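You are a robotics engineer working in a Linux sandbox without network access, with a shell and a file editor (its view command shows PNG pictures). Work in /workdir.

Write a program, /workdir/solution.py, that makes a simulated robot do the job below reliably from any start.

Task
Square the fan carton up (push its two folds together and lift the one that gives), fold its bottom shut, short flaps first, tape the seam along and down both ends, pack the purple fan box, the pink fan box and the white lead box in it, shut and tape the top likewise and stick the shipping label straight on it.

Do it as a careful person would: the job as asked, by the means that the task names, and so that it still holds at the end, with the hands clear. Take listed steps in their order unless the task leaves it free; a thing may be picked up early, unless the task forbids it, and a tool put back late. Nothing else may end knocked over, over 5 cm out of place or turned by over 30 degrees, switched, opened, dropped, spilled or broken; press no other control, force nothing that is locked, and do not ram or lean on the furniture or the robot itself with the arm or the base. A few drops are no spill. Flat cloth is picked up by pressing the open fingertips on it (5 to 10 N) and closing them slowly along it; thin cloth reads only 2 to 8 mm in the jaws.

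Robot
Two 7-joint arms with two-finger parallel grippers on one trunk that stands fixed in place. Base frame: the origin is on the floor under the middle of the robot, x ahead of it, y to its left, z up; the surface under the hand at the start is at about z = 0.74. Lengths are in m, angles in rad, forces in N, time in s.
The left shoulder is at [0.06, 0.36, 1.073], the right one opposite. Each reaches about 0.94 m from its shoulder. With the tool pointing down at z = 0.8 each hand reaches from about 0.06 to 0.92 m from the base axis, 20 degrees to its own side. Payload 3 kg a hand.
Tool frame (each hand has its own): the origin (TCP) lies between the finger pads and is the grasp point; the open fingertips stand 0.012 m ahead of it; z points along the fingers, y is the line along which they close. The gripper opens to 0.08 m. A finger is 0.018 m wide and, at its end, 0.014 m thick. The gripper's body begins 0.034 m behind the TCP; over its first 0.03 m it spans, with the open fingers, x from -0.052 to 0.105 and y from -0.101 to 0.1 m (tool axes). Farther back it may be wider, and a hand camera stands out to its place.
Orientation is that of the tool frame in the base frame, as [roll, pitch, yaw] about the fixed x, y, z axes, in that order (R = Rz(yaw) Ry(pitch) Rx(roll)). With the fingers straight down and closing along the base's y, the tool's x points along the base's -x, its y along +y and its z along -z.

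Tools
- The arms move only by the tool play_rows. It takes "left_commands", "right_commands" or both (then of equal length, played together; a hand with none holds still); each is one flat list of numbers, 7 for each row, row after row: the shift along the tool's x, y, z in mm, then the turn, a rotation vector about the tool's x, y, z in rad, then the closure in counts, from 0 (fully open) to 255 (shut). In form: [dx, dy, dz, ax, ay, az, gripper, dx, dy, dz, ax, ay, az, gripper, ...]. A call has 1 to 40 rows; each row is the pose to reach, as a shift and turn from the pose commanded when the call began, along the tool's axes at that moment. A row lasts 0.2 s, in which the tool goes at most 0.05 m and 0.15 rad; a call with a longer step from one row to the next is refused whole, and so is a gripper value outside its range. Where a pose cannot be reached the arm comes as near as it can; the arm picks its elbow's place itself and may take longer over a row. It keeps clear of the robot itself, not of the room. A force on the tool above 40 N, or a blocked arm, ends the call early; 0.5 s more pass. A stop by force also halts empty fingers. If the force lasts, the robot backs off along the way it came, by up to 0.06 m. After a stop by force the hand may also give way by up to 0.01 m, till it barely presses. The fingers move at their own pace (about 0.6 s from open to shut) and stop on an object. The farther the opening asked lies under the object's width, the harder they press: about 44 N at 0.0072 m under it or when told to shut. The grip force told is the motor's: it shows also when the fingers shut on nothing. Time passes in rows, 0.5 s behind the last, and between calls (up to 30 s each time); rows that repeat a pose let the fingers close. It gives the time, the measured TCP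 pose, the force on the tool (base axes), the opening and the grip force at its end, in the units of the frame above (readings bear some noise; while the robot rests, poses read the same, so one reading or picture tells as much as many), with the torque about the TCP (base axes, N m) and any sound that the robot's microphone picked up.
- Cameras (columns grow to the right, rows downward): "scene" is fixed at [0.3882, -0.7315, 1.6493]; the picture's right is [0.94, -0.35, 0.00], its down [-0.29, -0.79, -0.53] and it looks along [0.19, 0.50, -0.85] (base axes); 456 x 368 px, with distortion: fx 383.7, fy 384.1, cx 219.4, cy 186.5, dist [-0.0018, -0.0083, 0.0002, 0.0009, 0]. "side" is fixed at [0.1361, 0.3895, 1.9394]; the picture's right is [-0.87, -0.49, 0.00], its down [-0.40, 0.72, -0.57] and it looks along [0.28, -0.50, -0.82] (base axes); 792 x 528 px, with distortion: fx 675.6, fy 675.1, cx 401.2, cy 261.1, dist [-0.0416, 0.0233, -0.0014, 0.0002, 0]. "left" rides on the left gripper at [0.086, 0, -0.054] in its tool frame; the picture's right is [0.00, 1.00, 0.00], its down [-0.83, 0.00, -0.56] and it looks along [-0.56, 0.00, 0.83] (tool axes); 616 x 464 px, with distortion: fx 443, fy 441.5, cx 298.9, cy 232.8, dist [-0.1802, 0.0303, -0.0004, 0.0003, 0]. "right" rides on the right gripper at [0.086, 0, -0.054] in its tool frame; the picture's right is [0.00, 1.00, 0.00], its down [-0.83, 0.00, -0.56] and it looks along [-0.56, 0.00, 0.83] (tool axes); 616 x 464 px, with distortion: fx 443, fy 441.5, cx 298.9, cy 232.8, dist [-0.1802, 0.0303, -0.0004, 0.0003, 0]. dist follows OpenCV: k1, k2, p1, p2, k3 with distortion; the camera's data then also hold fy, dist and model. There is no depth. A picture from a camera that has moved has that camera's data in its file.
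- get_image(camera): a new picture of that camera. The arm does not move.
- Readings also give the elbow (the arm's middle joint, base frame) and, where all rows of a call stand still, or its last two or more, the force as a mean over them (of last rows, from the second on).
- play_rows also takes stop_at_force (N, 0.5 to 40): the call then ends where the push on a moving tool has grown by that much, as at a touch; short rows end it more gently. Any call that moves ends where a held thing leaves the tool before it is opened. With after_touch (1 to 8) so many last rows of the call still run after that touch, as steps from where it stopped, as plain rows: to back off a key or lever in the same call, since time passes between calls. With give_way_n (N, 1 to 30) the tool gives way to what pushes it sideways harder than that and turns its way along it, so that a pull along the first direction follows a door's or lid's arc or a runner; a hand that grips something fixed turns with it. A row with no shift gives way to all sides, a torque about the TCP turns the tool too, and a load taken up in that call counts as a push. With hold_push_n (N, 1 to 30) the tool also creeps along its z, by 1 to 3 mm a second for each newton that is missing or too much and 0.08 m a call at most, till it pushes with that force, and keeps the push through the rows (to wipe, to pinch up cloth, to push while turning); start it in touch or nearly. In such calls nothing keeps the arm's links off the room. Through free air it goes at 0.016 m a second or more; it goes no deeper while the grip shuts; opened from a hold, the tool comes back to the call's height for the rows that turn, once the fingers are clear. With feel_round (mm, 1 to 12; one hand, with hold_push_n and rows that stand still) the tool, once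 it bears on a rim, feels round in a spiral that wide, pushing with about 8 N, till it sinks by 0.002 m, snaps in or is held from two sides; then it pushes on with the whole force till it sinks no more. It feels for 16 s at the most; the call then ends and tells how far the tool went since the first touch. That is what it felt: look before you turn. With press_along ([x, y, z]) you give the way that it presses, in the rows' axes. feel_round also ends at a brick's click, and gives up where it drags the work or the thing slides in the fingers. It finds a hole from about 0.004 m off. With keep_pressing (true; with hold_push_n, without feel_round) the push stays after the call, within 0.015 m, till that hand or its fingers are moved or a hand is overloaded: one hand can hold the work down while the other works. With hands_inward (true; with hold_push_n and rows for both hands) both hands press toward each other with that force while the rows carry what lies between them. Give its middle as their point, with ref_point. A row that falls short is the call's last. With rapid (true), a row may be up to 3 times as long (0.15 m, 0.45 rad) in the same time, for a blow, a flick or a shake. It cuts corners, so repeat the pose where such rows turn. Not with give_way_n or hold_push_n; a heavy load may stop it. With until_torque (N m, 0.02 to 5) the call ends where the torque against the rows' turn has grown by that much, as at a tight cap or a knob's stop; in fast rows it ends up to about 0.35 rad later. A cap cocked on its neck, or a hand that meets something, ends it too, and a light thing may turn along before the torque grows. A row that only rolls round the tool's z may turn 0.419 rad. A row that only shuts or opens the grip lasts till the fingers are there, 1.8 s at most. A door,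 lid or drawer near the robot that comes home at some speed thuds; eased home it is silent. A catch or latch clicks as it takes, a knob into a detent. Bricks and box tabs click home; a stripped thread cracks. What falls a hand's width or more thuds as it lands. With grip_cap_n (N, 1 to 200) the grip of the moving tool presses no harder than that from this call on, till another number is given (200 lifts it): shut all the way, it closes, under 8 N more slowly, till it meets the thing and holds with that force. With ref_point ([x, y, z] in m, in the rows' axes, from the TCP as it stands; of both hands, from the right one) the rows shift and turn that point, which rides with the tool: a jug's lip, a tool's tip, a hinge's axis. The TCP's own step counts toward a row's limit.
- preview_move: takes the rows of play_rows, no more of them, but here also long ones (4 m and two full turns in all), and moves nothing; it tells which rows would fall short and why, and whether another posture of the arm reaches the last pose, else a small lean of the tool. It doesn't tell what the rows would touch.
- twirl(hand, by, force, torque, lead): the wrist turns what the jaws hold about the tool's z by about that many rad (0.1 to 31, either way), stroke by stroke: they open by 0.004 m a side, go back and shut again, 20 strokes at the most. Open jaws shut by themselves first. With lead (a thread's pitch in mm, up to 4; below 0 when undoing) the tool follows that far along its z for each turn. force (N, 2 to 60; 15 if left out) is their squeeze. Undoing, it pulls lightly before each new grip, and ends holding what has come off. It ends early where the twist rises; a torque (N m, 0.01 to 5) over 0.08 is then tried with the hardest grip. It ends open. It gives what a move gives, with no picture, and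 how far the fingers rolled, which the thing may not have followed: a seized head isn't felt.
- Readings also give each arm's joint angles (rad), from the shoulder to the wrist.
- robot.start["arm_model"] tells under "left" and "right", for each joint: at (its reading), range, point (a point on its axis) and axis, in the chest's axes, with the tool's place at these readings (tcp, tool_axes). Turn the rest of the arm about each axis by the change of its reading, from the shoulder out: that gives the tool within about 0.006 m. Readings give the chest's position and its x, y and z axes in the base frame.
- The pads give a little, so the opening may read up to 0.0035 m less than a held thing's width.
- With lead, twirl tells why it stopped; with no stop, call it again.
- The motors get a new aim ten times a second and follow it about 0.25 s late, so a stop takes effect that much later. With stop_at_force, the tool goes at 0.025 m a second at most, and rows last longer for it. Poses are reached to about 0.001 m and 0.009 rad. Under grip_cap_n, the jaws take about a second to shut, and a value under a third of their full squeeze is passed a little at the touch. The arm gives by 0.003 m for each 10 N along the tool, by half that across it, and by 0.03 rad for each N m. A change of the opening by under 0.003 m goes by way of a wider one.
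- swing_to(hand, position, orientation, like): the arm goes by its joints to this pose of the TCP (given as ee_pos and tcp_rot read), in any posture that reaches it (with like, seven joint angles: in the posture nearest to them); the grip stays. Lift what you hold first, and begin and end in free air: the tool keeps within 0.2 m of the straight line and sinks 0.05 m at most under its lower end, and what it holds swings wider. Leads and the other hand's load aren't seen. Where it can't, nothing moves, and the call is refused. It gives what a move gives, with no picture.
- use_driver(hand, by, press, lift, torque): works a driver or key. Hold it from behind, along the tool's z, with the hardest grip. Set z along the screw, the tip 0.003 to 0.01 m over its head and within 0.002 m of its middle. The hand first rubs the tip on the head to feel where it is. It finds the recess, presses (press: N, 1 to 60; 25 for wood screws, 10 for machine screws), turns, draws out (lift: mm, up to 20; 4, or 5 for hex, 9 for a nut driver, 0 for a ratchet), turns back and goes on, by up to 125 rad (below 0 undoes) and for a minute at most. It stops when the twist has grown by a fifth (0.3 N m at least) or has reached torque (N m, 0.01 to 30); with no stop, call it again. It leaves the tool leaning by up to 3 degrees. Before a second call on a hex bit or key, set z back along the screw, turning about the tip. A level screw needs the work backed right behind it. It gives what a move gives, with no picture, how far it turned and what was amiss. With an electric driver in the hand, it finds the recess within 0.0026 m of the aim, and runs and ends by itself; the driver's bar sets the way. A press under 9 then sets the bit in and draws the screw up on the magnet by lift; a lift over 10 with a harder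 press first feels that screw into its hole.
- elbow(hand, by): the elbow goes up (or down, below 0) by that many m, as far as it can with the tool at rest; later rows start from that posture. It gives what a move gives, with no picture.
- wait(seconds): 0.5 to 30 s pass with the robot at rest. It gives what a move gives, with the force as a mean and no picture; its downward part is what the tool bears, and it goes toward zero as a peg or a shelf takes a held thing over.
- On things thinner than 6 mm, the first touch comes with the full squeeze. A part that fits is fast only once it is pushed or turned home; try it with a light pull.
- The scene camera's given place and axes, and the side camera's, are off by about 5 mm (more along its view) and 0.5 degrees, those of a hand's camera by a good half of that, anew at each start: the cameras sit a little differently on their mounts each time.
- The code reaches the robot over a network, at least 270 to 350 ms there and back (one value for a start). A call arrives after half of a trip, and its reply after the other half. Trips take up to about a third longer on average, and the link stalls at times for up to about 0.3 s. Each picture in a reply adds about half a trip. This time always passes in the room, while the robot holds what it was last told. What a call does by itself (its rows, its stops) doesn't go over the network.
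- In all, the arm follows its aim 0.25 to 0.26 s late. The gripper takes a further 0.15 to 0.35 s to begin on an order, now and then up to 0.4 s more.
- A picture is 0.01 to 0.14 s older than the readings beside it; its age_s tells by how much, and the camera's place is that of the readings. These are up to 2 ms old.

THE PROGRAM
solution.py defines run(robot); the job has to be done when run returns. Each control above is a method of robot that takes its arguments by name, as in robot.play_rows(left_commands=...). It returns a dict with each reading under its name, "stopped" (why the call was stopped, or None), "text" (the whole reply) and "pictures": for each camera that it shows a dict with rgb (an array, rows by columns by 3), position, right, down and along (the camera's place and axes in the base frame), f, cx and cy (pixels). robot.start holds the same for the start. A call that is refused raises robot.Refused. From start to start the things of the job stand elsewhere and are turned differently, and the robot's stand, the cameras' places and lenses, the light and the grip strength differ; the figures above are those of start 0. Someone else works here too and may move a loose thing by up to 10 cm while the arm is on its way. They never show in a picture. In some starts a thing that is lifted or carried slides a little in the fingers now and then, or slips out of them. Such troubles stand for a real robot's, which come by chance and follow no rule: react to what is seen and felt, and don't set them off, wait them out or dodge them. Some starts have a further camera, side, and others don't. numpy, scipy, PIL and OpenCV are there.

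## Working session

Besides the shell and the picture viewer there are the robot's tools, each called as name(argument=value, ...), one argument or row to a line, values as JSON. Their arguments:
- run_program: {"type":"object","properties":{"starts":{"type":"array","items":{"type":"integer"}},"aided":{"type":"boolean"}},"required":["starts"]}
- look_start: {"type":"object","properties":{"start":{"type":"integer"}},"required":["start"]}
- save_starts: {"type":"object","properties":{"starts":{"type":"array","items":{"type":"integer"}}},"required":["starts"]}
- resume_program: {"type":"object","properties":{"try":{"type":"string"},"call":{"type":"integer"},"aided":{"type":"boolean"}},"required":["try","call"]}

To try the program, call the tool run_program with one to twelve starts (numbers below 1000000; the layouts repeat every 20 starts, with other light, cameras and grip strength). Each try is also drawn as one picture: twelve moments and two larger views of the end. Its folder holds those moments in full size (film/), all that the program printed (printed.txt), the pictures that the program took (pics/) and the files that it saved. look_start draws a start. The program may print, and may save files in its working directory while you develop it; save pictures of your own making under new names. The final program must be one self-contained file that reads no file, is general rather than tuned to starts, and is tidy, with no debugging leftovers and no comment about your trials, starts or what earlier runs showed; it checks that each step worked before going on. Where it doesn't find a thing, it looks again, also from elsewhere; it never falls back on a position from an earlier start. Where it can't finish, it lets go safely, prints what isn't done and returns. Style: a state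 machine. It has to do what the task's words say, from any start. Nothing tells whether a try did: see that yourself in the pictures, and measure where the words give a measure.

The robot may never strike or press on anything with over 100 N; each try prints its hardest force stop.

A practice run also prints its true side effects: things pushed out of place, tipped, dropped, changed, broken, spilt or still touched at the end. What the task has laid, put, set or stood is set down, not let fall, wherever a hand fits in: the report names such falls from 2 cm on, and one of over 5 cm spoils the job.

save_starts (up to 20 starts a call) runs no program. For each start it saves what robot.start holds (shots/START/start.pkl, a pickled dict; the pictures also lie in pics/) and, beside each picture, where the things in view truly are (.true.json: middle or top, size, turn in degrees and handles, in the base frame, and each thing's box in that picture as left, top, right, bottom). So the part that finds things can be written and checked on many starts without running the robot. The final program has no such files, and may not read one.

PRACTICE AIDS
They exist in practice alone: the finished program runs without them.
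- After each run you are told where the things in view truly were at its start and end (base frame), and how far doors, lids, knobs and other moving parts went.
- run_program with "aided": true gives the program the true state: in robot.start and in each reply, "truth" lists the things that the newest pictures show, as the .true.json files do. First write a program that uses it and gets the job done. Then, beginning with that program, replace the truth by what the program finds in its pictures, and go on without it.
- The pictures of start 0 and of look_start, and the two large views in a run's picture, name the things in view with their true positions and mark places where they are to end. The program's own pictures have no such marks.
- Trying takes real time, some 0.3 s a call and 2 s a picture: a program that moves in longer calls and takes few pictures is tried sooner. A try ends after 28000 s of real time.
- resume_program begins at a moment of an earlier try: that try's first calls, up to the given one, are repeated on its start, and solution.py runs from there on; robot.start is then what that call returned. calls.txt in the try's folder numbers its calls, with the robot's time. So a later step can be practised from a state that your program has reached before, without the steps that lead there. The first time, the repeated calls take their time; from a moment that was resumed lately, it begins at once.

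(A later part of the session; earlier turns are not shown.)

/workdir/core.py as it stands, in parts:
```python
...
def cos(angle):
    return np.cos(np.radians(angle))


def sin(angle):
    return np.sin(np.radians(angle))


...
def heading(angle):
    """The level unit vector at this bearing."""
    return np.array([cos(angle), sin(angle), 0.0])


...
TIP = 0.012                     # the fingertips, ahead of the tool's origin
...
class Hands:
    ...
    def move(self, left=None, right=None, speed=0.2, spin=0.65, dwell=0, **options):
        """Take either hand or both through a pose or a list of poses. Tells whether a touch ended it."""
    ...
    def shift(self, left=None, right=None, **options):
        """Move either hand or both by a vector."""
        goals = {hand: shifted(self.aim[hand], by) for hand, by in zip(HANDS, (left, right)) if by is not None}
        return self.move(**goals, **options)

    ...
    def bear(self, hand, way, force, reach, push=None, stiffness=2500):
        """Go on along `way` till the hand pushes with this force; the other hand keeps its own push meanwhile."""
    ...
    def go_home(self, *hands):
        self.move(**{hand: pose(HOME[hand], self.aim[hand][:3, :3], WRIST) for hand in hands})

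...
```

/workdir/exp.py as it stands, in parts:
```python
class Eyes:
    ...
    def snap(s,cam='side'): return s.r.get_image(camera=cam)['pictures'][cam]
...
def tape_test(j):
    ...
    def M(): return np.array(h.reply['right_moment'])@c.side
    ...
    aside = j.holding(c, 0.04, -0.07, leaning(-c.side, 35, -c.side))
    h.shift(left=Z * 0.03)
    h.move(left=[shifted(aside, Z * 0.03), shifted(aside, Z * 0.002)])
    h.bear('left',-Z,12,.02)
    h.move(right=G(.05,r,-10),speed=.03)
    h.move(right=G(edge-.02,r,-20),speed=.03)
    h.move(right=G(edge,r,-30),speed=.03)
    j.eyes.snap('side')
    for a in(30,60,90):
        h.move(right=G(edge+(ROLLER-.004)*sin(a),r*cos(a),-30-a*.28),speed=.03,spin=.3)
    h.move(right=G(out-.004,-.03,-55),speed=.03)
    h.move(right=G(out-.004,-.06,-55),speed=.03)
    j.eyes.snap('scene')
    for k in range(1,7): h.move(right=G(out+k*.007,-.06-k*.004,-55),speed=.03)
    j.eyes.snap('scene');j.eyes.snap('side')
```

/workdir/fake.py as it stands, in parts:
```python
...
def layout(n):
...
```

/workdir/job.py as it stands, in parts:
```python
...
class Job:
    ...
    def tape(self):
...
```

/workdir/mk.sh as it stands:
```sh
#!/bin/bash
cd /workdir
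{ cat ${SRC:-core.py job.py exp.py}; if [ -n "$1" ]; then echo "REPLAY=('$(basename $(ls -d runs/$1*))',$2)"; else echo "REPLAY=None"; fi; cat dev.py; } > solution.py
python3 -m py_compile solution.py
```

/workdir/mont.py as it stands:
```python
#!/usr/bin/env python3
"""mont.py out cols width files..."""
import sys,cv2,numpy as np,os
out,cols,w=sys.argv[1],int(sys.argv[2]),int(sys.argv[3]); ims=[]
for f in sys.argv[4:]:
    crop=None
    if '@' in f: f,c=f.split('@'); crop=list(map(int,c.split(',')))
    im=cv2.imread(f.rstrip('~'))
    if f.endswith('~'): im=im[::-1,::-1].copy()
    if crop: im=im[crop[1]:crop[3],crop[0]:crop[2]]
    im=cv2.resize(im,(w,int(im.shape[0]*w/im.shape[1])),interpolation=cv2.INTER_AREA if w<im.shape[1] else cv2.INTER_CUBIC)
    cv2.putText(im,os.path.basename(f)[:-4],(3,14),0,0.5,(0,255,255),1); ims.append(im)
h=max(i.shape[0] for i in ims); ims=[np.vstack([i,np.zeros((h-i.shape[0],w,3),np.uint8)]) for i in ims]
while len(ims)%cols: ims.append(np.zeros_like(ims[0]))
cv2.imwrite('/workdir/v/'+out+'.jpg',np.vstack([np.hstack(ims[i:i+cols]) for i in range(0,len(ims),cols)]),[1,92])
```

```bash
cd /workdir && python3 trace.py 030 67 200 m; ./mont.py out 3 600 $(for f in runs/030_start6/pics/*side.png; do echo $f@130,0,560,370; done) $(for f in runs/030_start6/pics/*scene.png; do echo $f@150,40,380,260; done)
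```

```text
67 h.bear('left',-Z,13,.02)| L F-1,1,7 g80 M0.04,0.01,-0.01 R F-0,0,-4 g22 M-0.02,0.09,0.03 | bbf=89 btf=5 fbf=88 lbf=90 lw=89 rbf=90 c487,-43,891/-156/90 
68 h.bear('left',-Z,13,.02)| L F-0,1,8 g80 M0.16,-0.01,-0.08 R F-0,0,-4 g22 M-0.02,0.08,-0.02 | bbf=90 btf=5 fbf=90 lbf=90 lw=89 rbf=90 c487,-43,891/-156/90 
69 h.bear('left',-Z,13,.02)| L F0,2,12 g80 M0.17,-0.08,-0.08 R F-1,-0,-5 g22 M-0.04,0.09,-0.01 
70 h.move(right=[G(-out-.015,.03,0),G| L F1,2,12 g80 M0.19,-0.06,-0.08 R F-0,0,-4 g22 M-0.05,0.07,0.00 
71 d=h.bear('right',c.end,4.5,.025,la| L F1,2,11 g80 M0.16,-0.06,-0.04 R F1,0,-2 g22 M0.06,-0.16,-0.02 
72 d=h.bear('right',c.end,4.5,.025,la| L F-1,1,12 g80 M0.16,-0.08,-0.02 R F3,2,-4 g22 M0.27,-0.49,-0.06 
73 d=h.bear('right',c.end,4.5,.025,la| L F-0,1,11 g80 M0.19,-0.10,-0.01 R F5,2,-5 g22 M0.27,-0.62,-0.04 
74 h.move(right=G(-out+d,-.03,0),spee| L F-1,1,11 g80 M0.26,-0.12,-0.01 R F4,2,-4 g22 M0.21,-0.62,-0.04 | bbf=90 btf=5 fbf=90 lbf=90 lw=89 rbf=90 c487,-44,892/-156/90 !!heard: rip
75 h.move(right=G(-out+d,-.0,0),speed| L F0,2,11 g80 M0.16,-0.08,0.01 R F2,1,-3 g22 M0.14,-0.30,-0.02 | bbf=90 btf=5 fbf=90 lbf=90 lw=89 rbf=90 c487,-43,891/-156/90 !!heard: rip
76 h.move(right=G(-out+d+.003,.010,0)| L F0,2,12 g80 M0.18,-0.08,-0.01 R F0,-0,-5 g22 M-0.07,0.06,0.00 
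77 h.move(right=G(-edge+.004,ROLLER,0| L F1,1,12 g80 M0.19,-0.07,-0.08 R F1,-0,-4 g22 M-0.08,0.09,0.01 
78 r=ROLLER-h.bear('right',-Z,8,.01,l| L F0,2,11 g80 M0.18,-0.09,-0.04 R F0,1,-3 g22 M-0.04,0.06,0.00 
79 r=ROLLER-h.bear('right',-Z,8,.01,l| L F-0,2,11 g80 M0.18,-0.10,-0.05 R F2,0,5 g22 M-0.11,0.18,-0.02 !!heard: rip
81 h.move(right=G(-.08,r,0),speed=.03| L F0,2,11 g80 M0.18,-0.08,-0.02 R F1,1,6 g22 M-0.11,0.16,0.02 !!heard: rip
82 h.move(right=G(-.02,r,0),speed=.03| L F1,1,11 g80 M0.20,-0.12,-0.02 R F1,1,4 g22 M-0.09,0.14,0.02 !!heard: rip, rip
83 h.shift(left=Z * 0.03)| L F-1,0,-0 g80 M0.00,0.03,0.03 R F1,0,5 g22 M-0.05,0.24,0.02 
84 h.move(left=[shifted(aside, Z * 0.| L F-0,0,0 g80 M0.00,0.01,0.01 R F0,0,5 g22 M-0.14,0.34,0.00 | bbf=90 btf=5 fbf=90 lbf=90 lw=89 rbf=90 c486,-42,891/-156/90 
85 h.bear('left',-Z,12,.02)| L F-0,-1,4 g80 M0.05,-0.12,0.02 R F0,0,4 g22 M-0.11,0.26,0.00 | bbf=90 btf=5 fbf=90 lbf=90 lw=89 rbf=90 c487,-42,891/-156/90 
86 h.bear('left',-Z,12,.02)| L F-1,0,11 g80 M0.08,-0.06,-0.01 R F1,-0,4 g22 M-0.13,0.29,-0.01 | bbf=90 btf=5 fbf=90 lbf=90 lw=89 rbf=90 c487,-43,891/-156/90 
87 h.move(right=G(.05,r,-10),speed=.0| L F-1,0,11 g80 M0.04,-0.08,0.10 R F1,1,8 g22 M0.00,-0.10,-0.02 !!heard: rip, rip
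88 h.move(right=G(edge-.02,r,-20),spe| L F-1,1,10 g80 M0.04,-0.08,0.04 R F1,-1,4 g22 M-0.02,-0.15,0.02 !!heard: rip, rip, rip
89 h.move(right=G(edge,r,-30),speed=.| L F-2,1,11 g80 M0.08,-0.06,0.00 R F-0,0,4 g22 M0.10,-0.38,0.04 
91 h.move(right=G(edge+(ROLLER-.004)*| L F-2,2,12 g80 M0.06,-0.08,0.00 R F0,-1,-4 g22 M-0.11,0.23,0.02 
92 h.move(right=G(edge+(ROLLER-.004)*| L F-2,1,11 g80 M0.04,-0.07,0.00 R F-0,-0,-4 g22 M-0.09,0.20,0.03 
93 h.move(right=G(edge+(ROLLER-.004)*| L F-2,1,10 g80 M0.10,-0.06,0.01 R F0,-0,-4 g22 M-0.08,0.26,-0.05 
94 h.move(right=G(out-.004,-.03,-55),| L F-0,0,3 g80 M0.00,-0.01,0.00 R F-3,-0,2 g22 M0.19,-0.29,-0.03 | bbf=90 btf=5 fbf=90 lbf=90 lw=89 rbf=90 c489,-41,891/-155/90 !!the right upper arm leant on something, up to 8 N !!heard: rip !!stopped in row 5 (right hand): the force on the tool passed its limit at 41 N (the readings are from after the stop); the commanded pose is now the measured one[ WARN:0@0.240] global loadsave.cpp:275 findDecoder imread_('runs/030_start6/pics/*scene.png'): can't open/read file: check file path/integrity
Traceback (most recent call last):
  File "/workdir/./mont.py", line 10, in <module>
    if crop: im=im[crop[1]:crop[3],crop[0]:crop[2]]
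                ~~^^^^^^^^^^^^^^^^^^^^^^^^^^^^^^^^^
TypeError: 'NoneType' object is not subscriptable
```

View /workdir/v/out.jpg

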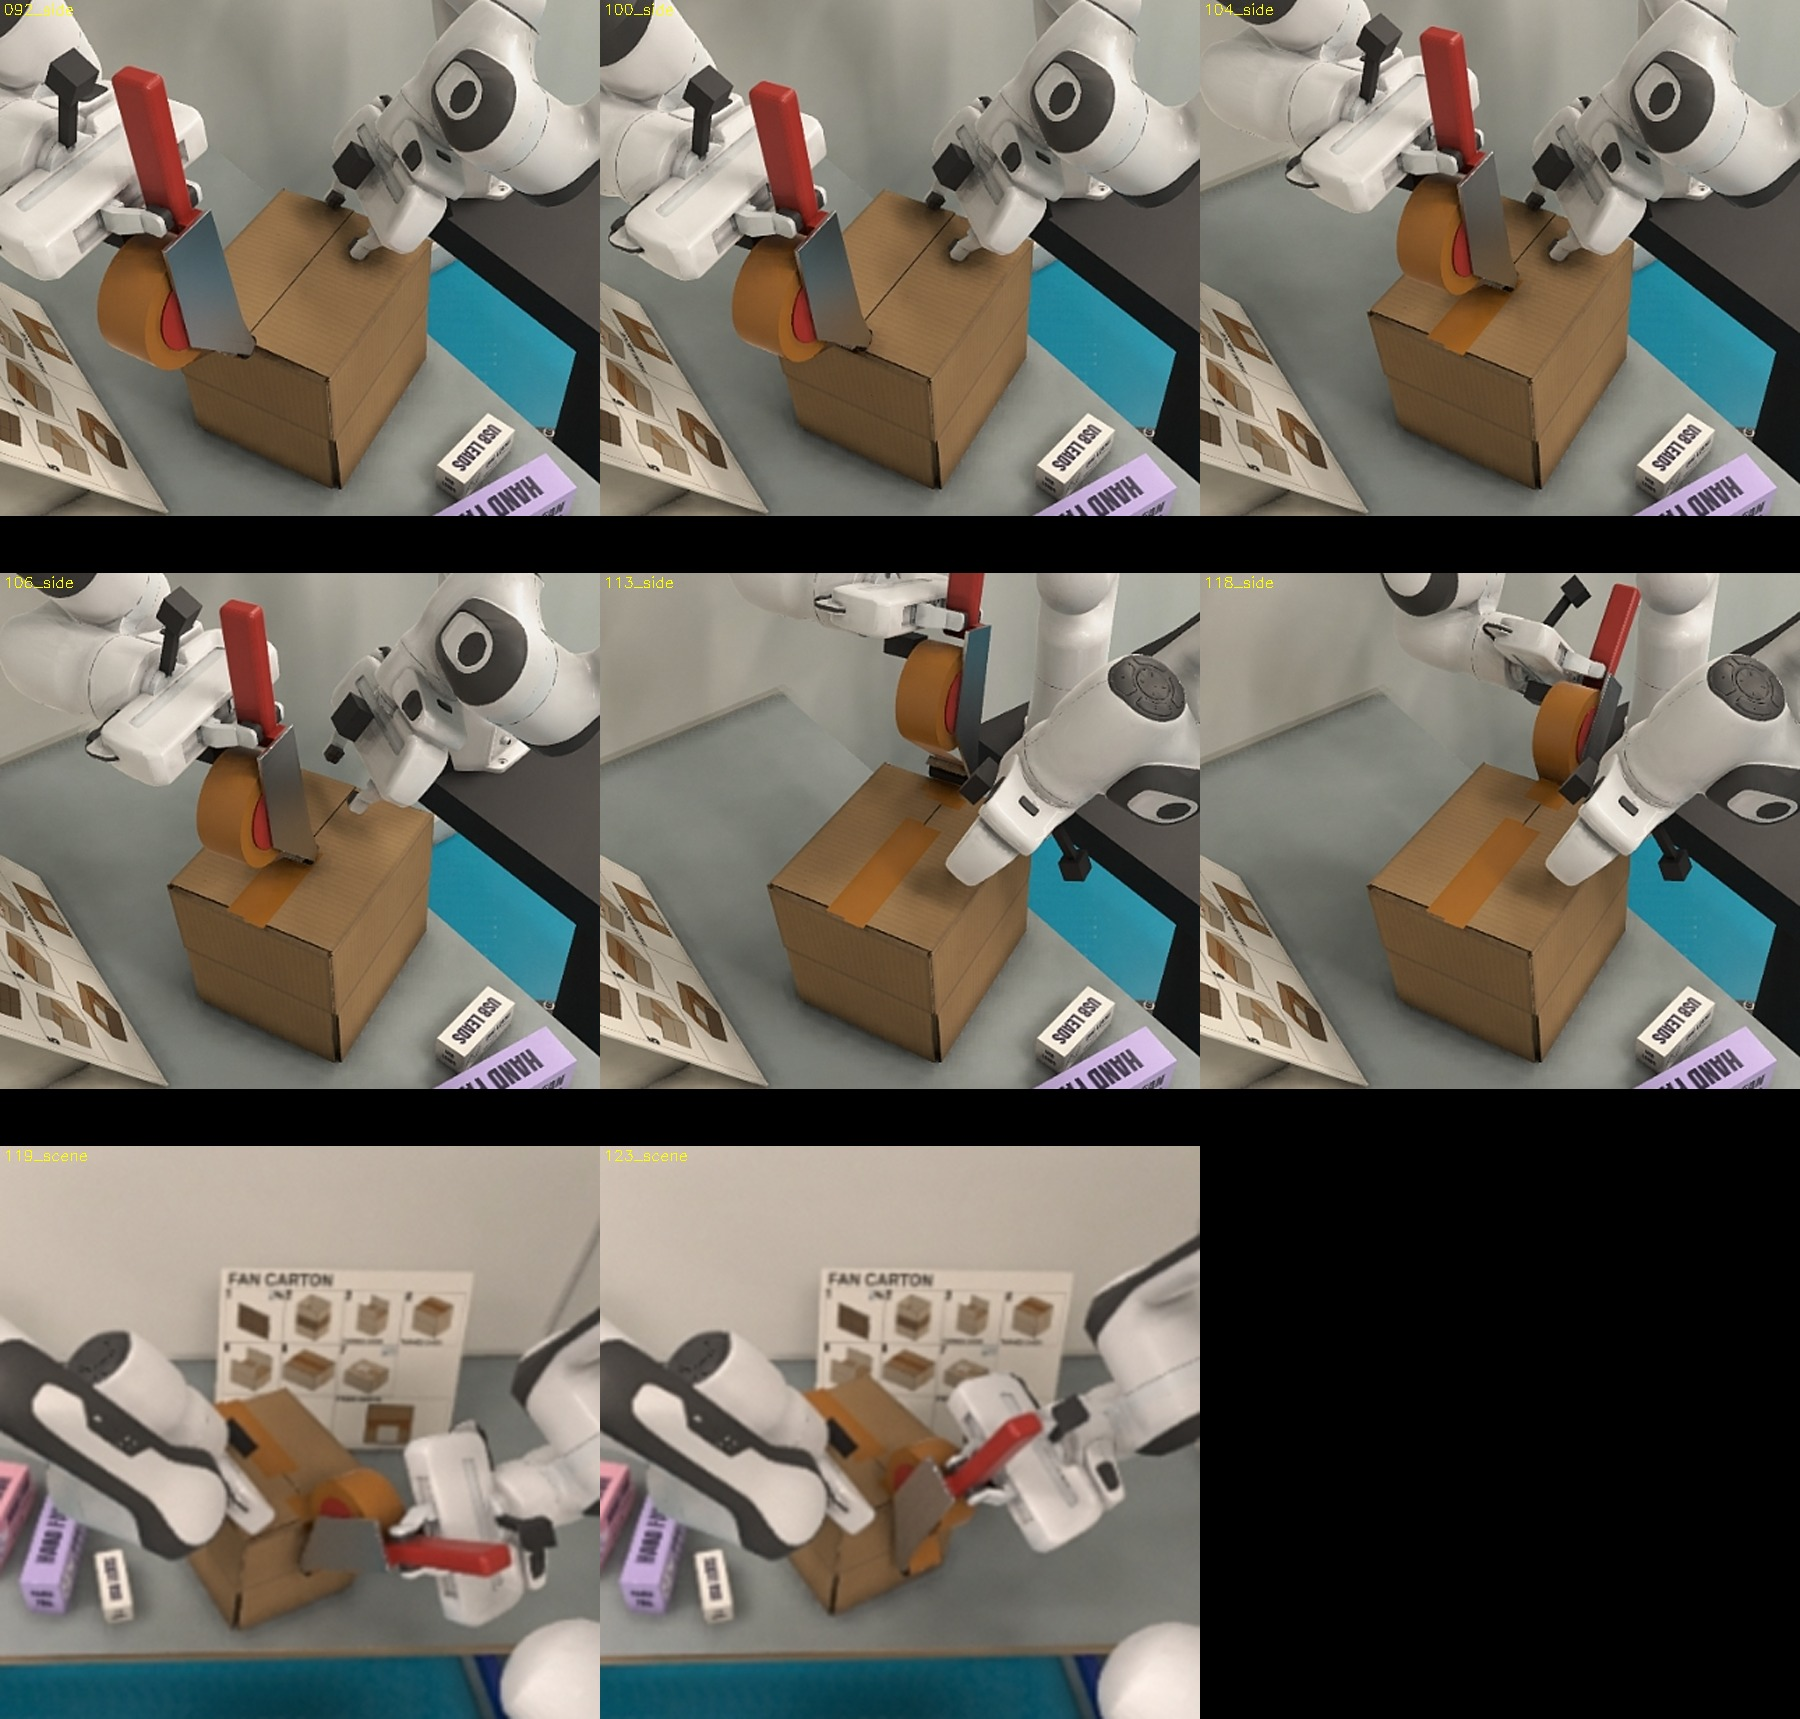

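```bash
cd /workdir && sed -i "s|^for f in sys.argv\[4:\]:|if os.path.exists('/workdir/v/'+out+'.jpg'): os.remove('/workdir/v/'+out+'.jpg')\nfor f in sys.argv[4:]:\n    if not os.path.exists(f.split('@')[0].rstrip('~')): continue|" mont.py && ./mont.py out 3 500 $(for f in runs/030_start6/pics/*side.png; do echo $f@130,0,560,370; done) ; python3 trace.py 030 88 95 x q | cut -c1-200
```

```text
88 h.move(right=G(edge-.02,r,-20),spe| L F-1,1,10 g80 459,-86,959 q-0.1,0.3,0.9,2.4,0.0,-0.0,-0.4 R F1,-1,4 g22 406,-194,1138 q-0.9,-0.2,0.8,2.4,1.2,2.1,0.4 | bbf=90 btf=5 fbf=90 lbf=90 lw=89 rbf=90 c
89 h.move(right=G(edge,r,-30),speed=.| L F-2,1,11 g80 459,-86,959 q-0.1,0.3,0.9,2.4,0.0,-0.0,-0.4 R F-0,0,4 g22 360,-216,1130 q-0.9,-0.3,0.7,2.5,1.2,2.2,0.1 
91 h.move(right=G(edge+(ROLLER-.004)*| L F-2,2,12 g80 459,-86,959 q-0.1,0.3,0.9,2.4,0.0,-0.0,-0.4 R F0,-1,-4 g22 330,-229,1116 q-0.9,-0.4,0.6,2.6,1.1,2.2,-0.1 
92 h.move(right=G(edge+(ROLLER-.004)*| L F-2,1,11 g80 459,-86,959 q-0.1,0.3,0.9,2.4,0.0,-0.0,-0.4 R F-0,-0,-4 g22 308,-239,1100 q-1.0,-0.4,0.6,2.7,1.0,2.2,-0.3 
93 h.move(right=G(edge+(ROLLER-.004)*| L F-2,1,10 g80 459,-86,959 q-0.1,0.3,0.9,2.4,0.0,-0.0,-0.4 R F0,-0,-4 g22 288,-249,1078 q-0.9,-0.4,0.6,2.7,1.0,2.2,-0.5 
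94 h.move(right=G(out-.004,-.03,-55),| L F-0,0,3 g80 462,-84,959 q-0.1,0.3,0.9,2.4,0.0,-0.0,-0.4 R F-3,-0,2 g22 282,-249,1056 q-0.9,-0.3,0.6,2.8,0.9,2.1,-0.6 | bbf=90 btf=5 fbf=90 lbf=90 lw=89 rbf=90 
```

View /workdir/v/out.jpg

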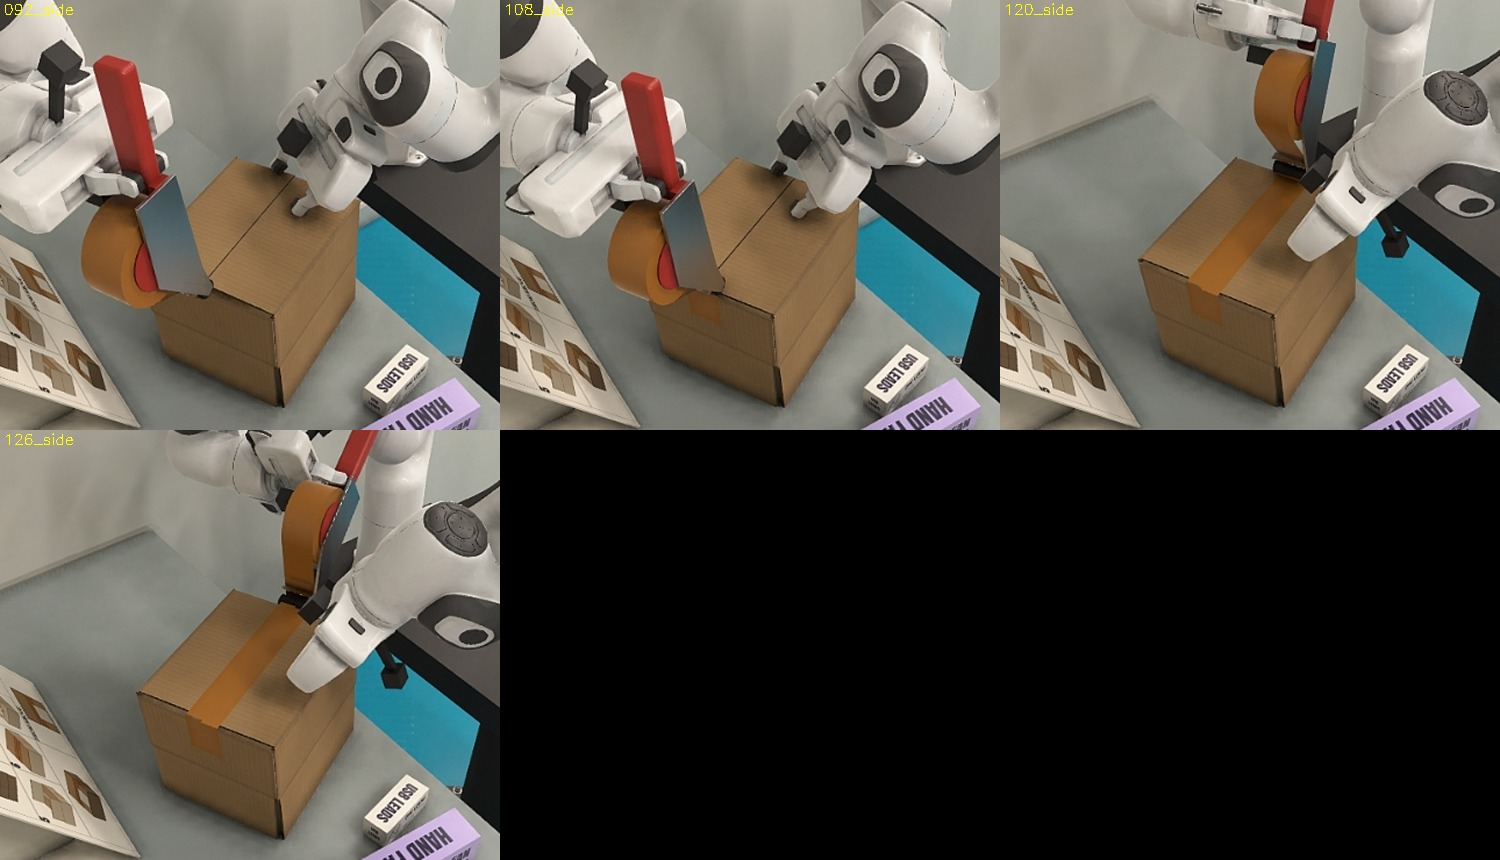

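```bash
cd /workdir
cat fakejob.py; cat fake.py; cat layouts.py
```

```text
def require(*a): pass
class Eyes:
    def __init__(s,robot,hands): s.r=robot; s.hands=hands
    def standing_carton(s,c): return c
    def gun(s):
        g=s.r.T['red tape gun']; return np.array(g['centre'])+.035*heading(g['yaw'])+.009*heading(g['yaw']+90),g['yaw']
def corners(c,yaw,a,b): return np.array([c+heading(yaw)*a/2*i+heading(yaw+90)*b/2*j for i in np.linspace(-1,1,9) for j in np.linspace(-1,1,9)])
DIR=float(os.environ.get('DIR',195))
def setup(j,T):
    c=np.array(T['fan carton']['centre']); c[2]=.74; u=heading(T['fan carton']['yaw']); j.flat=(c,u)
    P=np.vstack([corners(np.array(T[k]['centre'])*[1,1,0],T[k]['yaw'],*T[k]['size'][:2]) for k in('purple fan box','pink fan box','white lead box','label feeder','shipping label')])
    x=np.clip(.52,T['edge']+.135,T['edge']+.22); y=-.1; DIR=float(os.environ.get('DIR',np.interp(x,[.42,.52,.58,.64],[220,205,192,182])))
    while boxdist(P,np.array([x,y,0]),DIR,(.247,.207,1)).min()<.035: y-=.005
    j.station=Carton([x,y,.74],DIR,RIM_UPSIDE_DOWN)
    j.first_spot=(np.array([T['edge']+.17,min(y,c[1]-.04),.74]),heading(-92))
def one(n):
    r=Fake(n); j=r.job=Job(r); setup(j,r.T); out='%2d st %s d%.2f'%(n,j.station.middle[:2],norm((j.station.middle-r.arms['left'].shoulder)[:2]))
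    for ph in os.environ.get('PH','stand_up square fold fetch_gun tape return_gun').split():
        if ph!='stand_up' and not hasattr(j,'carton'): j.carton=j.station
        r.skip={'red tape gun'} if 'gun' in ph else set()
        try: getattr(j,ph)()
        except Trouble as e: out+='\n     %s TROUBLE %s'%(ph,e)
        if ph=='fetch_gun': r.gun=True
        if ph=='return_gun': r.gun=False
        if ph=='fold': r.open=False
        w=r.report()
        if w: out+='\n     %s: %s'%(ph,w)
    return out
if __name__=='__main__':
    from multiprocessing import Pool
    with Pool(2) as p:
        for o in p.imap(one,[int(a) for a in sys.argv[1:]] or range(20)): print(o)
"""offline kinematic check:  python3 fake.py [layouts]"""
import pickle,sys,json,os
for f in ('core.py','job.py','layouts.py'): exec(open('/workdir/'+f).read())
np.set_printoptions(precision=2,suppress=True,linewidth=170)
def boxpts(x,y,z,n=(2,5,3)): return np.array([[a,b,c] for a in np.linspace(*x,n[0]) for b in np.linspace(*y,n[1]) for c in np.linspace(*z,n[2])])/1000
HANDP=np.vstack([boxpts((-20,20),(-102,102),(-35,-100),(2,9,3)),boxpts((-52,-28),(-15,15),(-44,-85),(2,2,2)),np.array([[x,y,z] for x,z in((93,-48),(110,-70),(93,-84),(76,-62),(55,-80)) for y in(-13,13)])/1000])
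GUNP=np.array([[-107+55*cos(a),60+55*sin(a),z] for a in range(0,360,30) for z in(-27,27)]+[[13*cos(a),13*sin(a),z] for a in range(0,360,90) for z in(-27,27)]+[[-297,33,0],[-240,33,0]])/1000
def spheres(arm,q,gap,gun):
    p,R,P,A=arm.chain(q[None]); p,R,P,A=p[0],R[0],P[0],A[0]
    f=np.array([[x,s*(gap/2+t),z] for x in(-.009,.009) for s in(-1,1) for t,z in((.014,.012),(.026,-.025))])
    H=np.vstack([HANDP,f]+([(inv(GUN_GRIP)@np.c_[GUNP,np.ones(len(GUNP))].T).T[:,:3]] if gun else []))@R.T+p
    d=A[4]*np.sign(A[4]@(P[3]-P[4]))
    L=[P[0]+(P[2]-P[0])*s for s in(.5,.75,1)]+[P[3]]+[P[4]+d*s for s in(.38,.3,.22,.14,.07,0)]+[p-R[:,2]*s for s in(.14,.2,.24)]
    r=[.065]*4+[.06]*6+[.046,.05,.045]
    return np.vstack([L,H]),np.r_[r,np.zeros(len(H))],len(L)
def boxdist(P,c,yaw,size):
    d=np.abs((P-c)@axes(Z,heading(yaw)))-np.array(size)/2
    return norm(np.maximum(d,0),axis=1)+np.minimum(d.max(1),0)
class Fake:
    class Refused(Exception): pass
    def __init__(s,n):
        s.start=pickle.load(open('/workdir/shots/%d/start.pkl'%n,'rb')); s.T=T=layout(n); s.arms={h:Arm(s.start,h) for h in HANDS}
        s.q={h:np.array(s.start[h+'_joint angles']) for h in HANDS}; s.gap={h:.08 for h in HANDS}; s.cmd={h:s.fk(h) for h in HANDS}
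        s.obs={k:(np.array(t['centre']),t['yaw'],t['size']) for k,t in T.items() if isinstance(t,dict) and 'size' in t and 'centre' in t and k not in('fan carton','leaflet','shipping label') and t['size'][2]<0.2}
        e=T['edge']; s.obs['table']=(np.array([e+.4,0,.715]),0,(.8,2,.05)); s.obs['wall']=(np.array([.5,T['red tape gun']['centre'][1]-.27-.5,1]),0,(3,1,3))
        for k in range(3): s.obs['leaflet%d'%k]=(np.array([T['leaf']+.1+k*.035,0,.74+.044*(k+1)]),0,(.2,2,.088*(k+1)))
        s.gun=False; s.reset(); s.time=0; s.job=None; s.skip=set()
    def reset(s): s.w={}
    def note(s,k,v,what):
        if v<s.w.get(k,(9,))[0]: s.w[k]=(v,what)
    def fk(s,h): p,R,_,_=s.arms[h].chain(s.q[h][None]); return pose(p[0],R[0])
    def check(s,hands,tag=''):
        S={h:spheres(s.arms[h],s.q[h],s.gap[h],s.gun and h=='right') for h in HANDS}
        for h in hands:
            a=s.arms[h]; m=np.minimum(s.q[h]-a.low,a.high-s.q[h]); s.note(h[0]+'J',m.min(),'j%d'%(m.argmin()+1)+tag)
            P,r,nl=S[h]
            for k,o in s.obs.items():
                if k in s.skip or (k=='red tape gun' and s.gun): continue
                d=boxdist(P,*o)-r
                if k=='table': d=d[:nl+len(HANDP)]
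                i=d.argmin(); s.note(h[0]+'C',d[i],k.split()[0]+(':link%d'%i if i<nl else ':hand')+tag)
            c=getattr(s.job,'carton',None)
            if c is not None:
                top=c.rim+(FLAP if getattr(s,'open',True) else .01); n=len(P) if tag else nl-3
                d=boxdist(P[:n],c.middle+Z*top/2,c.direction,(.247,.207,top))-r[:n]; s.note(h[0]+'C',d.min(),'carton:%d'%d.argmin()+tag)
        nl=S['left'][2]
        for h,o in (HANDS,HANDS[::-1]):
            P,r,_=S[h]; d=norm(P[:,None]-S[o][0][:nl],axis=2)-r[:,None]-S[o][1][:nl]; i,j=np.unravel_index(d.argmin(),d.shape); s.note('AA',d.min(),'%s%d/%d'%(h[0],i,j)+tag)
            T=s.fk(o); Q=(P-T[:3,3])@T[:3,:3]
            for nm,c,z in (('body',(0,0,-.0675),(.04,.204,.065)),('back',(-.04,0,-.065),(.024,.03,.041)),('cam',(.093,0,-.066),(.034,.026,.036)),('fing',(0,0,-.012),(.018,s.gap[o]+.04,.047))):
                d=boxdist(Q,np.array(c),0,z)-r; s.note('HH',d.min(),'%s%d/%s'%(h[0],d.argmin(),nm)+tag)
    def reply(s,stopped=None,text=''):
        r={'stopped':stopped,'text':text,'t':s.time}
        for h in HANDS:
            T=s.cmd[h]; r.update({h+'_ee_pos':T[:3,3],h+'_tcp_rot':Rotation.from_matrix(T[:3,:3]).as_euler('xyz'),h+'_force':[0,0,0],h+'_finger_gap':s.gap[h],h+'_joint angles':s.q[h]})
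        return r
    def play_rows(s,stop_at_force=None,**kw):
        rows={h:np.reshape(kw[h+'_commands'],(-1,7)) for h in HANDS if h+'_commands' in kw}; base=dict(s.cmd); n=len(next(iter(rows.values())))
        if stop_at_force: n=(n+1)//2
        for k in range(n):
            for h,R in rows.items():
                s.cmd[h]=base[h]@pose(R[k,:3]/1000,Rotation.from_rotvec(R[k,3:6]).as_matrix()); s.gap[h]=.08*(1-R[k,6]/255)
                q,e,_=s.arms[h].solve(s.q[h][None],s.cmd[h],4); s.q[h]=q[0]; s.note(h[0]+'E',-e[0],str(s.cmd[h][:3,3]))
            if k%2==0 or k==n-1: s.check(rows)
        s.time+=n*.2+.9
        return s.reply(*(('touch','as much as was asked') if stop_at_force else ()))
    def wait(s,seconds): s.time+=seconds; return s.reply()
    def swing_to(s,hand,position,orientation,like):
        q0=s.q[hand]; s.cmd[hand]=pose(position,Rotation.from_euler('xyz',orientation).as_matrix())
        for t in np.linspace(0,1,9): s.q[hand]=q0+(np.array(like)-q0)*t; s.check([hand],'~')
        if os.environ.get('V'): print('      swing',hand,np.array(like))
        s.time+=4; return s.reply()
    def report(s):
        o=[]
        for k,lim in(('lE',-.002),('rE',-.002),('lJ',.15),('rJ',.15),('lC',.012),('rC',.012),('AA',.03),('HH',.015)):
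            if k in s.w and s.w[k][0]<lim: o.append('%s %.3f %s'%(k,*s.w[k]))
        s.reset(); return '; '.join(o)
def layout(n):
    T=things(n); x=json.load(open('/workdir/extra.json')).get(str(n),{}) if os.path.exists('/workdir/extra.json') else {}
    for k,v in x.items(): T.setdefault(k,v)
    if 'fan carton' not in T: T['fan carton']=dict(centre=[.55,-.25,.742],yaw=-90)
    c=np.array(T['fan carton']['centre']); u=heading(T['fan carton']['yaw'])
    if 'red tape gun' not in T: T['red tape gun']=dict(centre=list(c+u*.43+Z*.027),yaw=0,size=[.31,.128,.058])
    if 'label feeder' not in T: L=T['shipping label']; T['label feeder']=dict(centre=list(np.array(L['centre'])+.026*heading(L['yaw']+90)-Z*.038),yaw=L['yaw'],size=[.12,.118,.075])
    if 'edge' not in T: T['edge']=T['red scrap tray']['centre'][0]-.29 if 'red scrap tray' in T else T['leaflet']['centre'][0]-.527 if 'leaflet' in T else T['label feeder']['centre'][0]-.34
    T['leaf']=T['leaflet']['centre'][0]-.097 if 'leaflet' in T else T['edge']+.42
    return T
exec(open('/workdir/fakejob.py').read())
import json,glob
def things(n):
    T={}
    for f in glob.glob('/workdir/shots/%d/pics/*.true.json'%n):
        for t in json.load(open(f))['things']: T[t['name']]=t
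    return T
```

```bash
cd /workdir && cat drawlay.py | head -30; cat > /tmp/dl.py <<'E'
exec(open('/workdir/fake.py').read().replace("if __name__","if 0 and __name__").replace("exec(open('/workdir/fakejob.py').read())",""))
def draw(n,extra=None,S=400):
    T=layout(n); im=np.full((int(1.05*S),int(1.45*S),3),255,np.uint8)
    def px(p): return (int((0.6-p[1])*S),int((1.0-p[0])*S))
    def rect(c,yaw,a,b,col,t=1): cv2.polylines(im,[np.array([px(np.array(c)+heading(yaw)*a/2*i+heading(yaw+90)*b/2*j) for i,j in((1,1),(1,-1),(-1,-1),(-1,1))])],True,col,t)
    cv2.line(im,px((T['edge'],.6)),px((T['edge'],-.85)),(0,0,0)); 
    for k,t in T.items():
        if isinstance(t,dict) and 'size' in t and k!='fan carton' and 'carton' not in k: rect(t['centre'],t['yaw'],*t['size'][:2],{'p':(200,0,200),'w':(0,150,0),'l':(90,90,90),'s':(200,200,0)}.get(k[0],(0,0,255)))
    c=np.array(T['fan carton']['centre']); y=T['fan carton']['yaw']; rect(c+.1*heading(y),y,.44,.3,(0,120,200))
    for s in(1,-1): cv2.circle(im,px((.06,.36*s)),int(.19*S),(200,200,200))
    cv2.putText(im,'%d e%.2f'%(n,T['edge']),(5,20),0,.6,(0,0,0))
    if extra: extra(im,px,rect)
    cv2.rectangle(im,(0,0),im.shape[1::-1],(0,0,0))
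    return im
if __name__=='__main__':
    ims=[draw(n,S=280) for n in range(20)]
    cv2.imwrite('/workdir/v/out.jpg',np.vstack([np.hstack(ims[i:i+4]) for i in range(0,20,4)]))
E
cp /tmp/dl.py dl.py; python3 dl.py
```

```text
exec(open('lib0.py').read()); exec(open('layouts.py').read())
ims=[]
for n in range(20):
    T=things(n); im=np.full((330,400,3),255,np.uint8); S=280
    px=lambda p:(int(170-p[1]*S),int(325-p[0]*S))
    def rect(c,yaw,a,b,col,th=1):
        u=np.array(cs(yaw)); w=np.array([-u[1],u[0]]); c=np.array(c[:2])
        cv2.polylines(im,[np.array([px(c+i*a/2*u+j*b/2*w) for i,j in((1,1),(1,-1),(-1,-1),(-1,1))])],True,col,th,cv2.LINE_AA)
    for k,t in T.items():
        if k=='fan carton': rect(np.array(t['centre'][:2])+0.1*np.array(cs(t['yaw'])),t['yaw'],0.44,0.3,(30,100,160))
        elif 'size' in t and 'centre' in t: rect(t['centre'],t['yaw'],t['size'][0],t['size'][1],{'purple fan box':(200,0,120),'pink fan box':(200,120,255),'red tape gun':(0,0,255),'white lead box':(0,160,0),'label feeder':(0,0,0)}.get(k,(150,150,150)))
    if 'red scrap tray' in T: e=T['red scrap tray']['centre'][0]-0.29; cv2.line(im,px((e,0.6)),px((e,-0.8)),(200,200,0))
    for y in (0.36,-0.36):
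        cv2.circle(im,px((0.06,y)),4,(0,0,0),-1); cv2.circle(im,px((0.06,y)),int(0.76*S),(210,210,210),1)
    cv2.putText(im,str(n),(5,20),0,0.7,(0,0,0),2); cv2.rectangle(im,(0,0),(399,329),(0,0,0)); ims.append(im)
cv2.imwrite('v/lay.png',np.vstack([np.hstack(ims[i:i+5]) for i in range(0,20,5)]))
```

View /workdir/v/out.jpg

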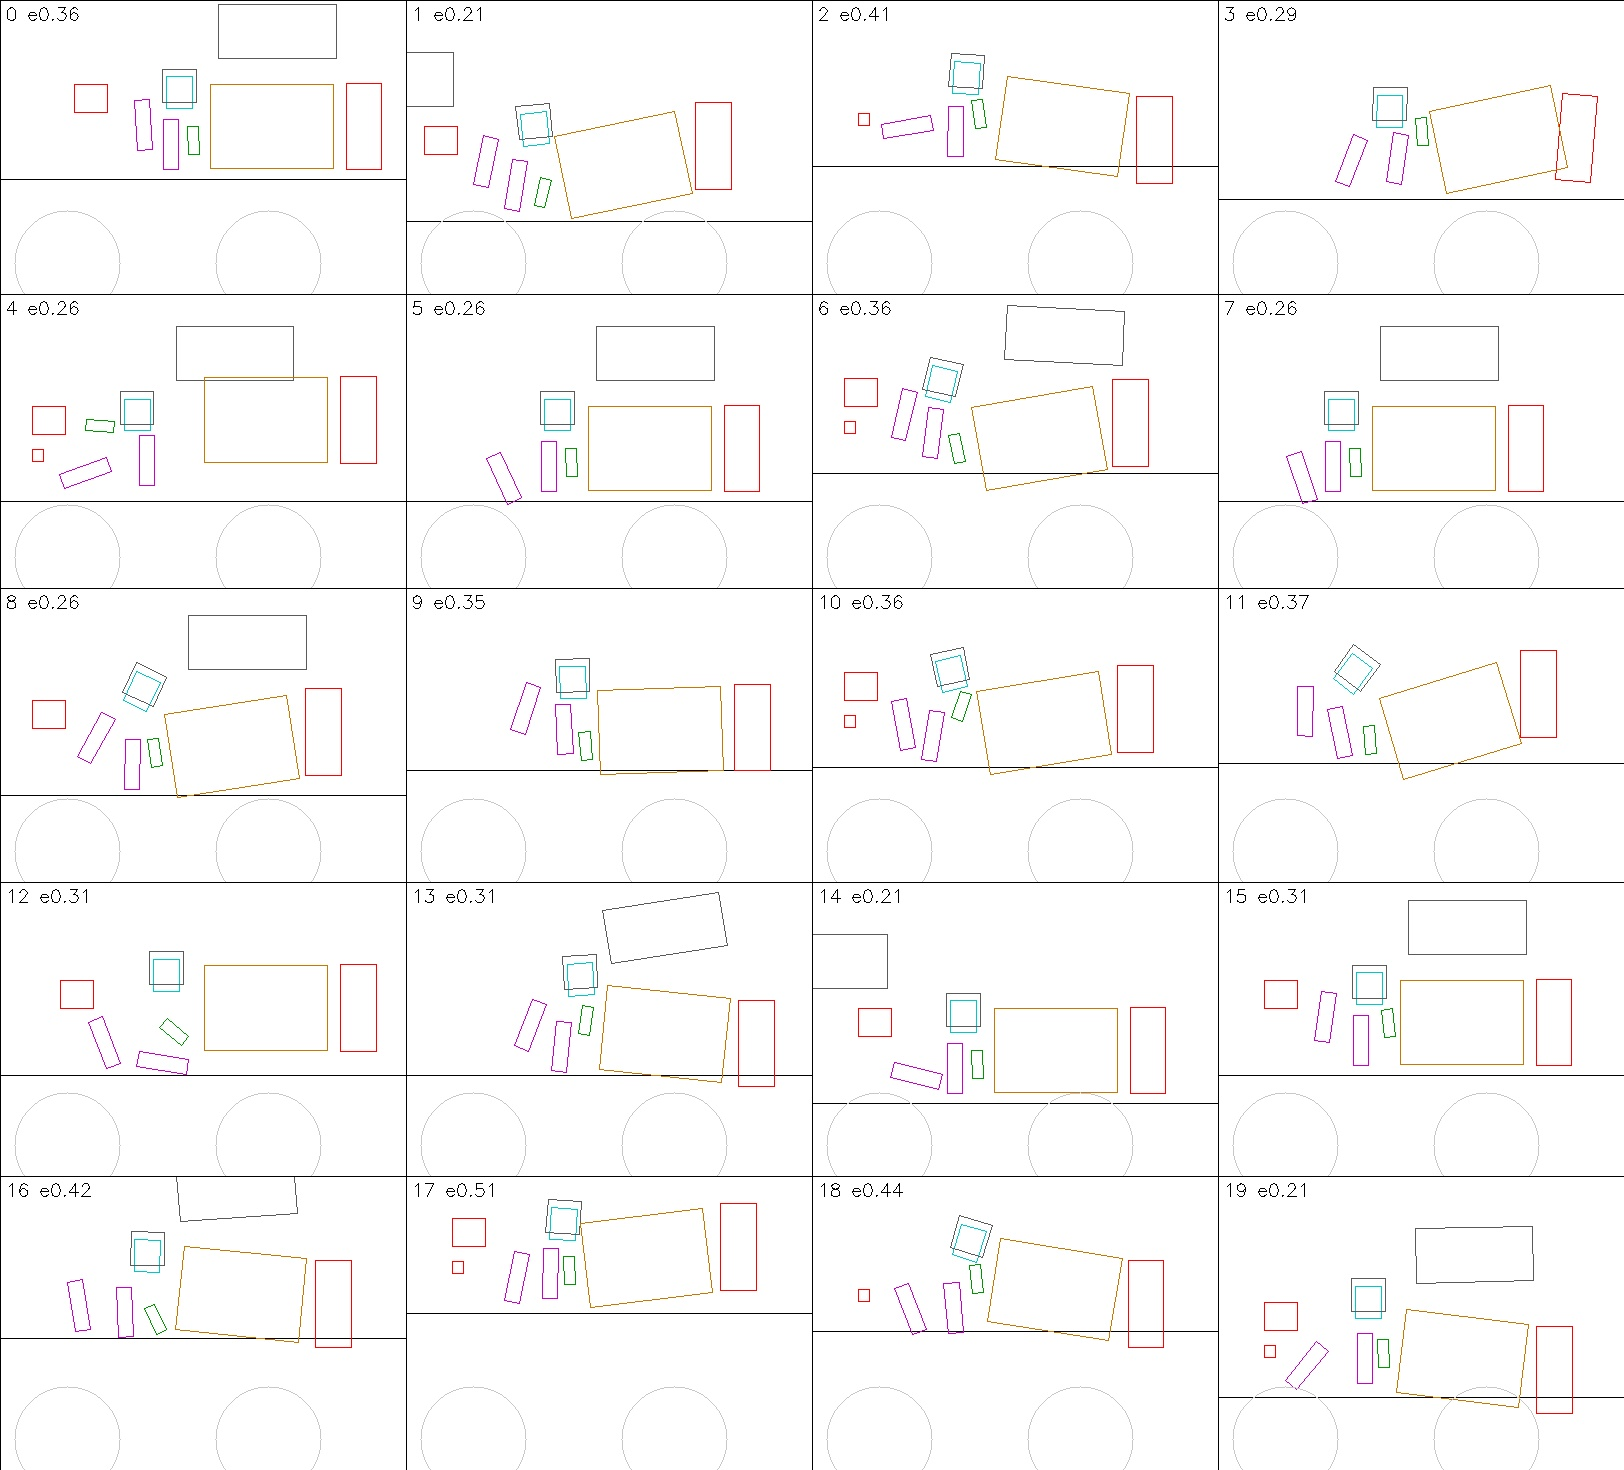

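```bash
cd /workdir && python3 - <<'E'
s=open('/workdir/exp.py').read()
s=s[:s.index("    for a in(30,60,90):")]+'''    L=-40
    h.move(right=[G(edge+.008,.006,-35),G(out-.003,-.012,L)],speed=.03,spin=.3,dwell=2)
    def push(): return (-M()+m1)/(.185*cos(-L-10))
    m1=-.23
    o=out-.003-h.bear('right',-c.end,4.5,.025,push,900); print('near',o-out)
    h.move(right=G(o,-.035,L),speed=.03)
    h.move(right=G(o,-.06,L),speed=.03)
    j.eyes.snap('scene')
    for k in range(1,6): h.move(right=G(out-.005+k*.008,-.06,L),speed=.03)
    j.eyes.snap('scene')
    h.move(right=G(out+.03,.0,-20),speed=.03)
    j.eyes.snap('scene');j.eyes.snap('side')
    h.shift(left=Z*.05,right=Z*.1)
    h.go_home('right')
    j.eyes.snap('scene')
'''
open('/workdir/exp.py','w').write(s)
E
python3 - <<'E'
import numpy as np
print(np.array([-0.09,0.20,0.03])@np.array([np.cos(np.radians(295)),np.sin(np.radians(295)),0]))
E
./mk.sh 030 90
```

```text
-0.21929720096399297
```

resume_program(
  try="030_start6",
  call=90,
  aided=true,
)

```text
start 6: the program ran to its end; ended at 221 s after 12 calls; force stops 0; side effects: pk carton front bottom is still touched; pk gun is still touched; picture: runs/031_start6/film.png
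truly, at the start (base frame, m): fan carton middle [0.466, -0.114, 0.742], turned -80.0 degrees; purple fan box middle [0.504, 0.168, 0.778], turned -97.0 degrees; fan carton inside top [0.422, -0.122, 0.843], turned -80.0 degrees; pink fan box middle [0.569, 0.271, 0.778], turned 77.0 degrees; white lead box middle [0.448, 0.082, 0.76], turned -79.0 degrees; shipping label middle [0.679, 0.138, 0.815], turned -103.0 degrees; fan carton back top flap middle [0.601, -0.292, 0.753], turned to 0.0 degrees (shut 90.0, open 0.0); label feeder middle [0.704, 0.132, 0.777], turned -103.0 degrees; leaflet middle [0.853, -0.303, 0.873], turned -93.0 degrees; fan carton back wall middle [0.502, -0.31, 0.753], turned to 178.0 degrees (shut 90.0, open 0.0); fan carton front top flap middle [0.566, -0.096, 0.742], turned to 0.0 degrees (shut 90.0, open 0.0); fan carton left top flap middle [0.558, -0.077, 0.749], turned to 0.0 degrees (shut 90.0, open 0.0); new impeller middle [0.523, 0.465, 0.752], turned -90.0 degrees; fan carton left wall middle [0.462, -0.094, 0.749], turned to 2.0 degrees (shut 90.0, open 0.0); red scrap tray middle [0.648, 0.425, 0.755], turned -90.0 degrees; fan carton back bottom flap middle [0.402, -0.328, 0.753], turned to 0.0 degrees (shut 90.0, open 0.0)
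truly, at the end (base frame, m): fan carton middle [0.487, -0.042, 0.891], turned -156.0 degrees; purple fan box middle [0.504, 0.168, 0.778], turned -97.0 degrees; fan carton inside top [0.529, -0.135, 0.936], turned -156.0 degrees; pink fan box middle [0.569, 0.271, 0.778], turned 77.0 degrees; white lead box middle [0.448, 0.082, 0.76], turned -79.0 degrees; shipping label middle [0.679, 0.138, 0.815], turned -103.0 degrees; fan carton front bottom flap middle [0.508, -0.088, 0.942], turned to 90.2 degrees (shut 90.0, open 0.0); red tape gun middle [0.371, -0.21, 1.085], turned 24.0 degrees; fan carton right bottom flap middle [0.462, -0.166, 0.938], turned to 89.9 degrees (shut 90.0, open 0.0); fan carton right wall middle [0.416, -0.186, 0.891], turned to 88.8 degrees (shut 90.0, open 0.0); fan carton back bottom flap middle [0.546, -0.183, 0.942], turned to 90.1 degrees (shut 90.0, open 0.0); fan carton left bottom flap middle [0.591, -0.106, 0.938], turned to 89.9 degrees (shut 90.0, open 0.0); fan carton front top flap middle [0.487, -0.041, 0.79], turned to -1.1 degrees (shut 90.0, open 0.0); fan carton left wall middle [0.638, -0.086, 0.891], turned to 88.8 degrees (shut 90.0, open 0.0); fan carton back wall middle [0.567, -0.23, 0.891], turned to 91.2 degrees (shut 90.0, open 0.0); fan carton right top flap middle [0.416, -0.185, 0.794], turned to -0.0 degrees (shut 90.0, open 0.0)
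truly, parts that move: fan carton back top flap turns from 90 (shut) to 0 (open) degrees: 0 at the start, 0 to 0 on the way, 0 at the end; fan carton back wall turns from 90 (shut) to 0 (open) degrees: 178 at the start, 91.2 to 178 on the way, 91.2 at the end; fan carton front top flap turns from 90 (shut) to 0 (open) degrees: 0 at the start, -1.9 to 0 on the way, -1.1 at the end; fan carton left top flap turns from 90 (shut) to 0 (open) degrees: 0 at the start, 0 to 0 on the way, 0 at the end; fan carton left wall turns from 90 (shut) to 0 (open) degrees: 2 at the start, 2 to 88.8 on the way, 88.8 at the end; fan carton back bottom flap turns from 90 (shut) to 0 (open) degrees: 0 at the start, 0 to 90.2 on the way, 90.1 at the end; fan carton right bottom flap turns from 90 (shut) to 0 (open) degrees: 89.7 at the start, 89.7 to 90 on the way, 89.9 at the end; fan carton right wall turns from 90 (shut) to 0 (open) degrees: 88.8 at the start, 88.8 to 88.8 on the way, 88.8 at the end
#101 ABORT the right hand found nothing to press on
```

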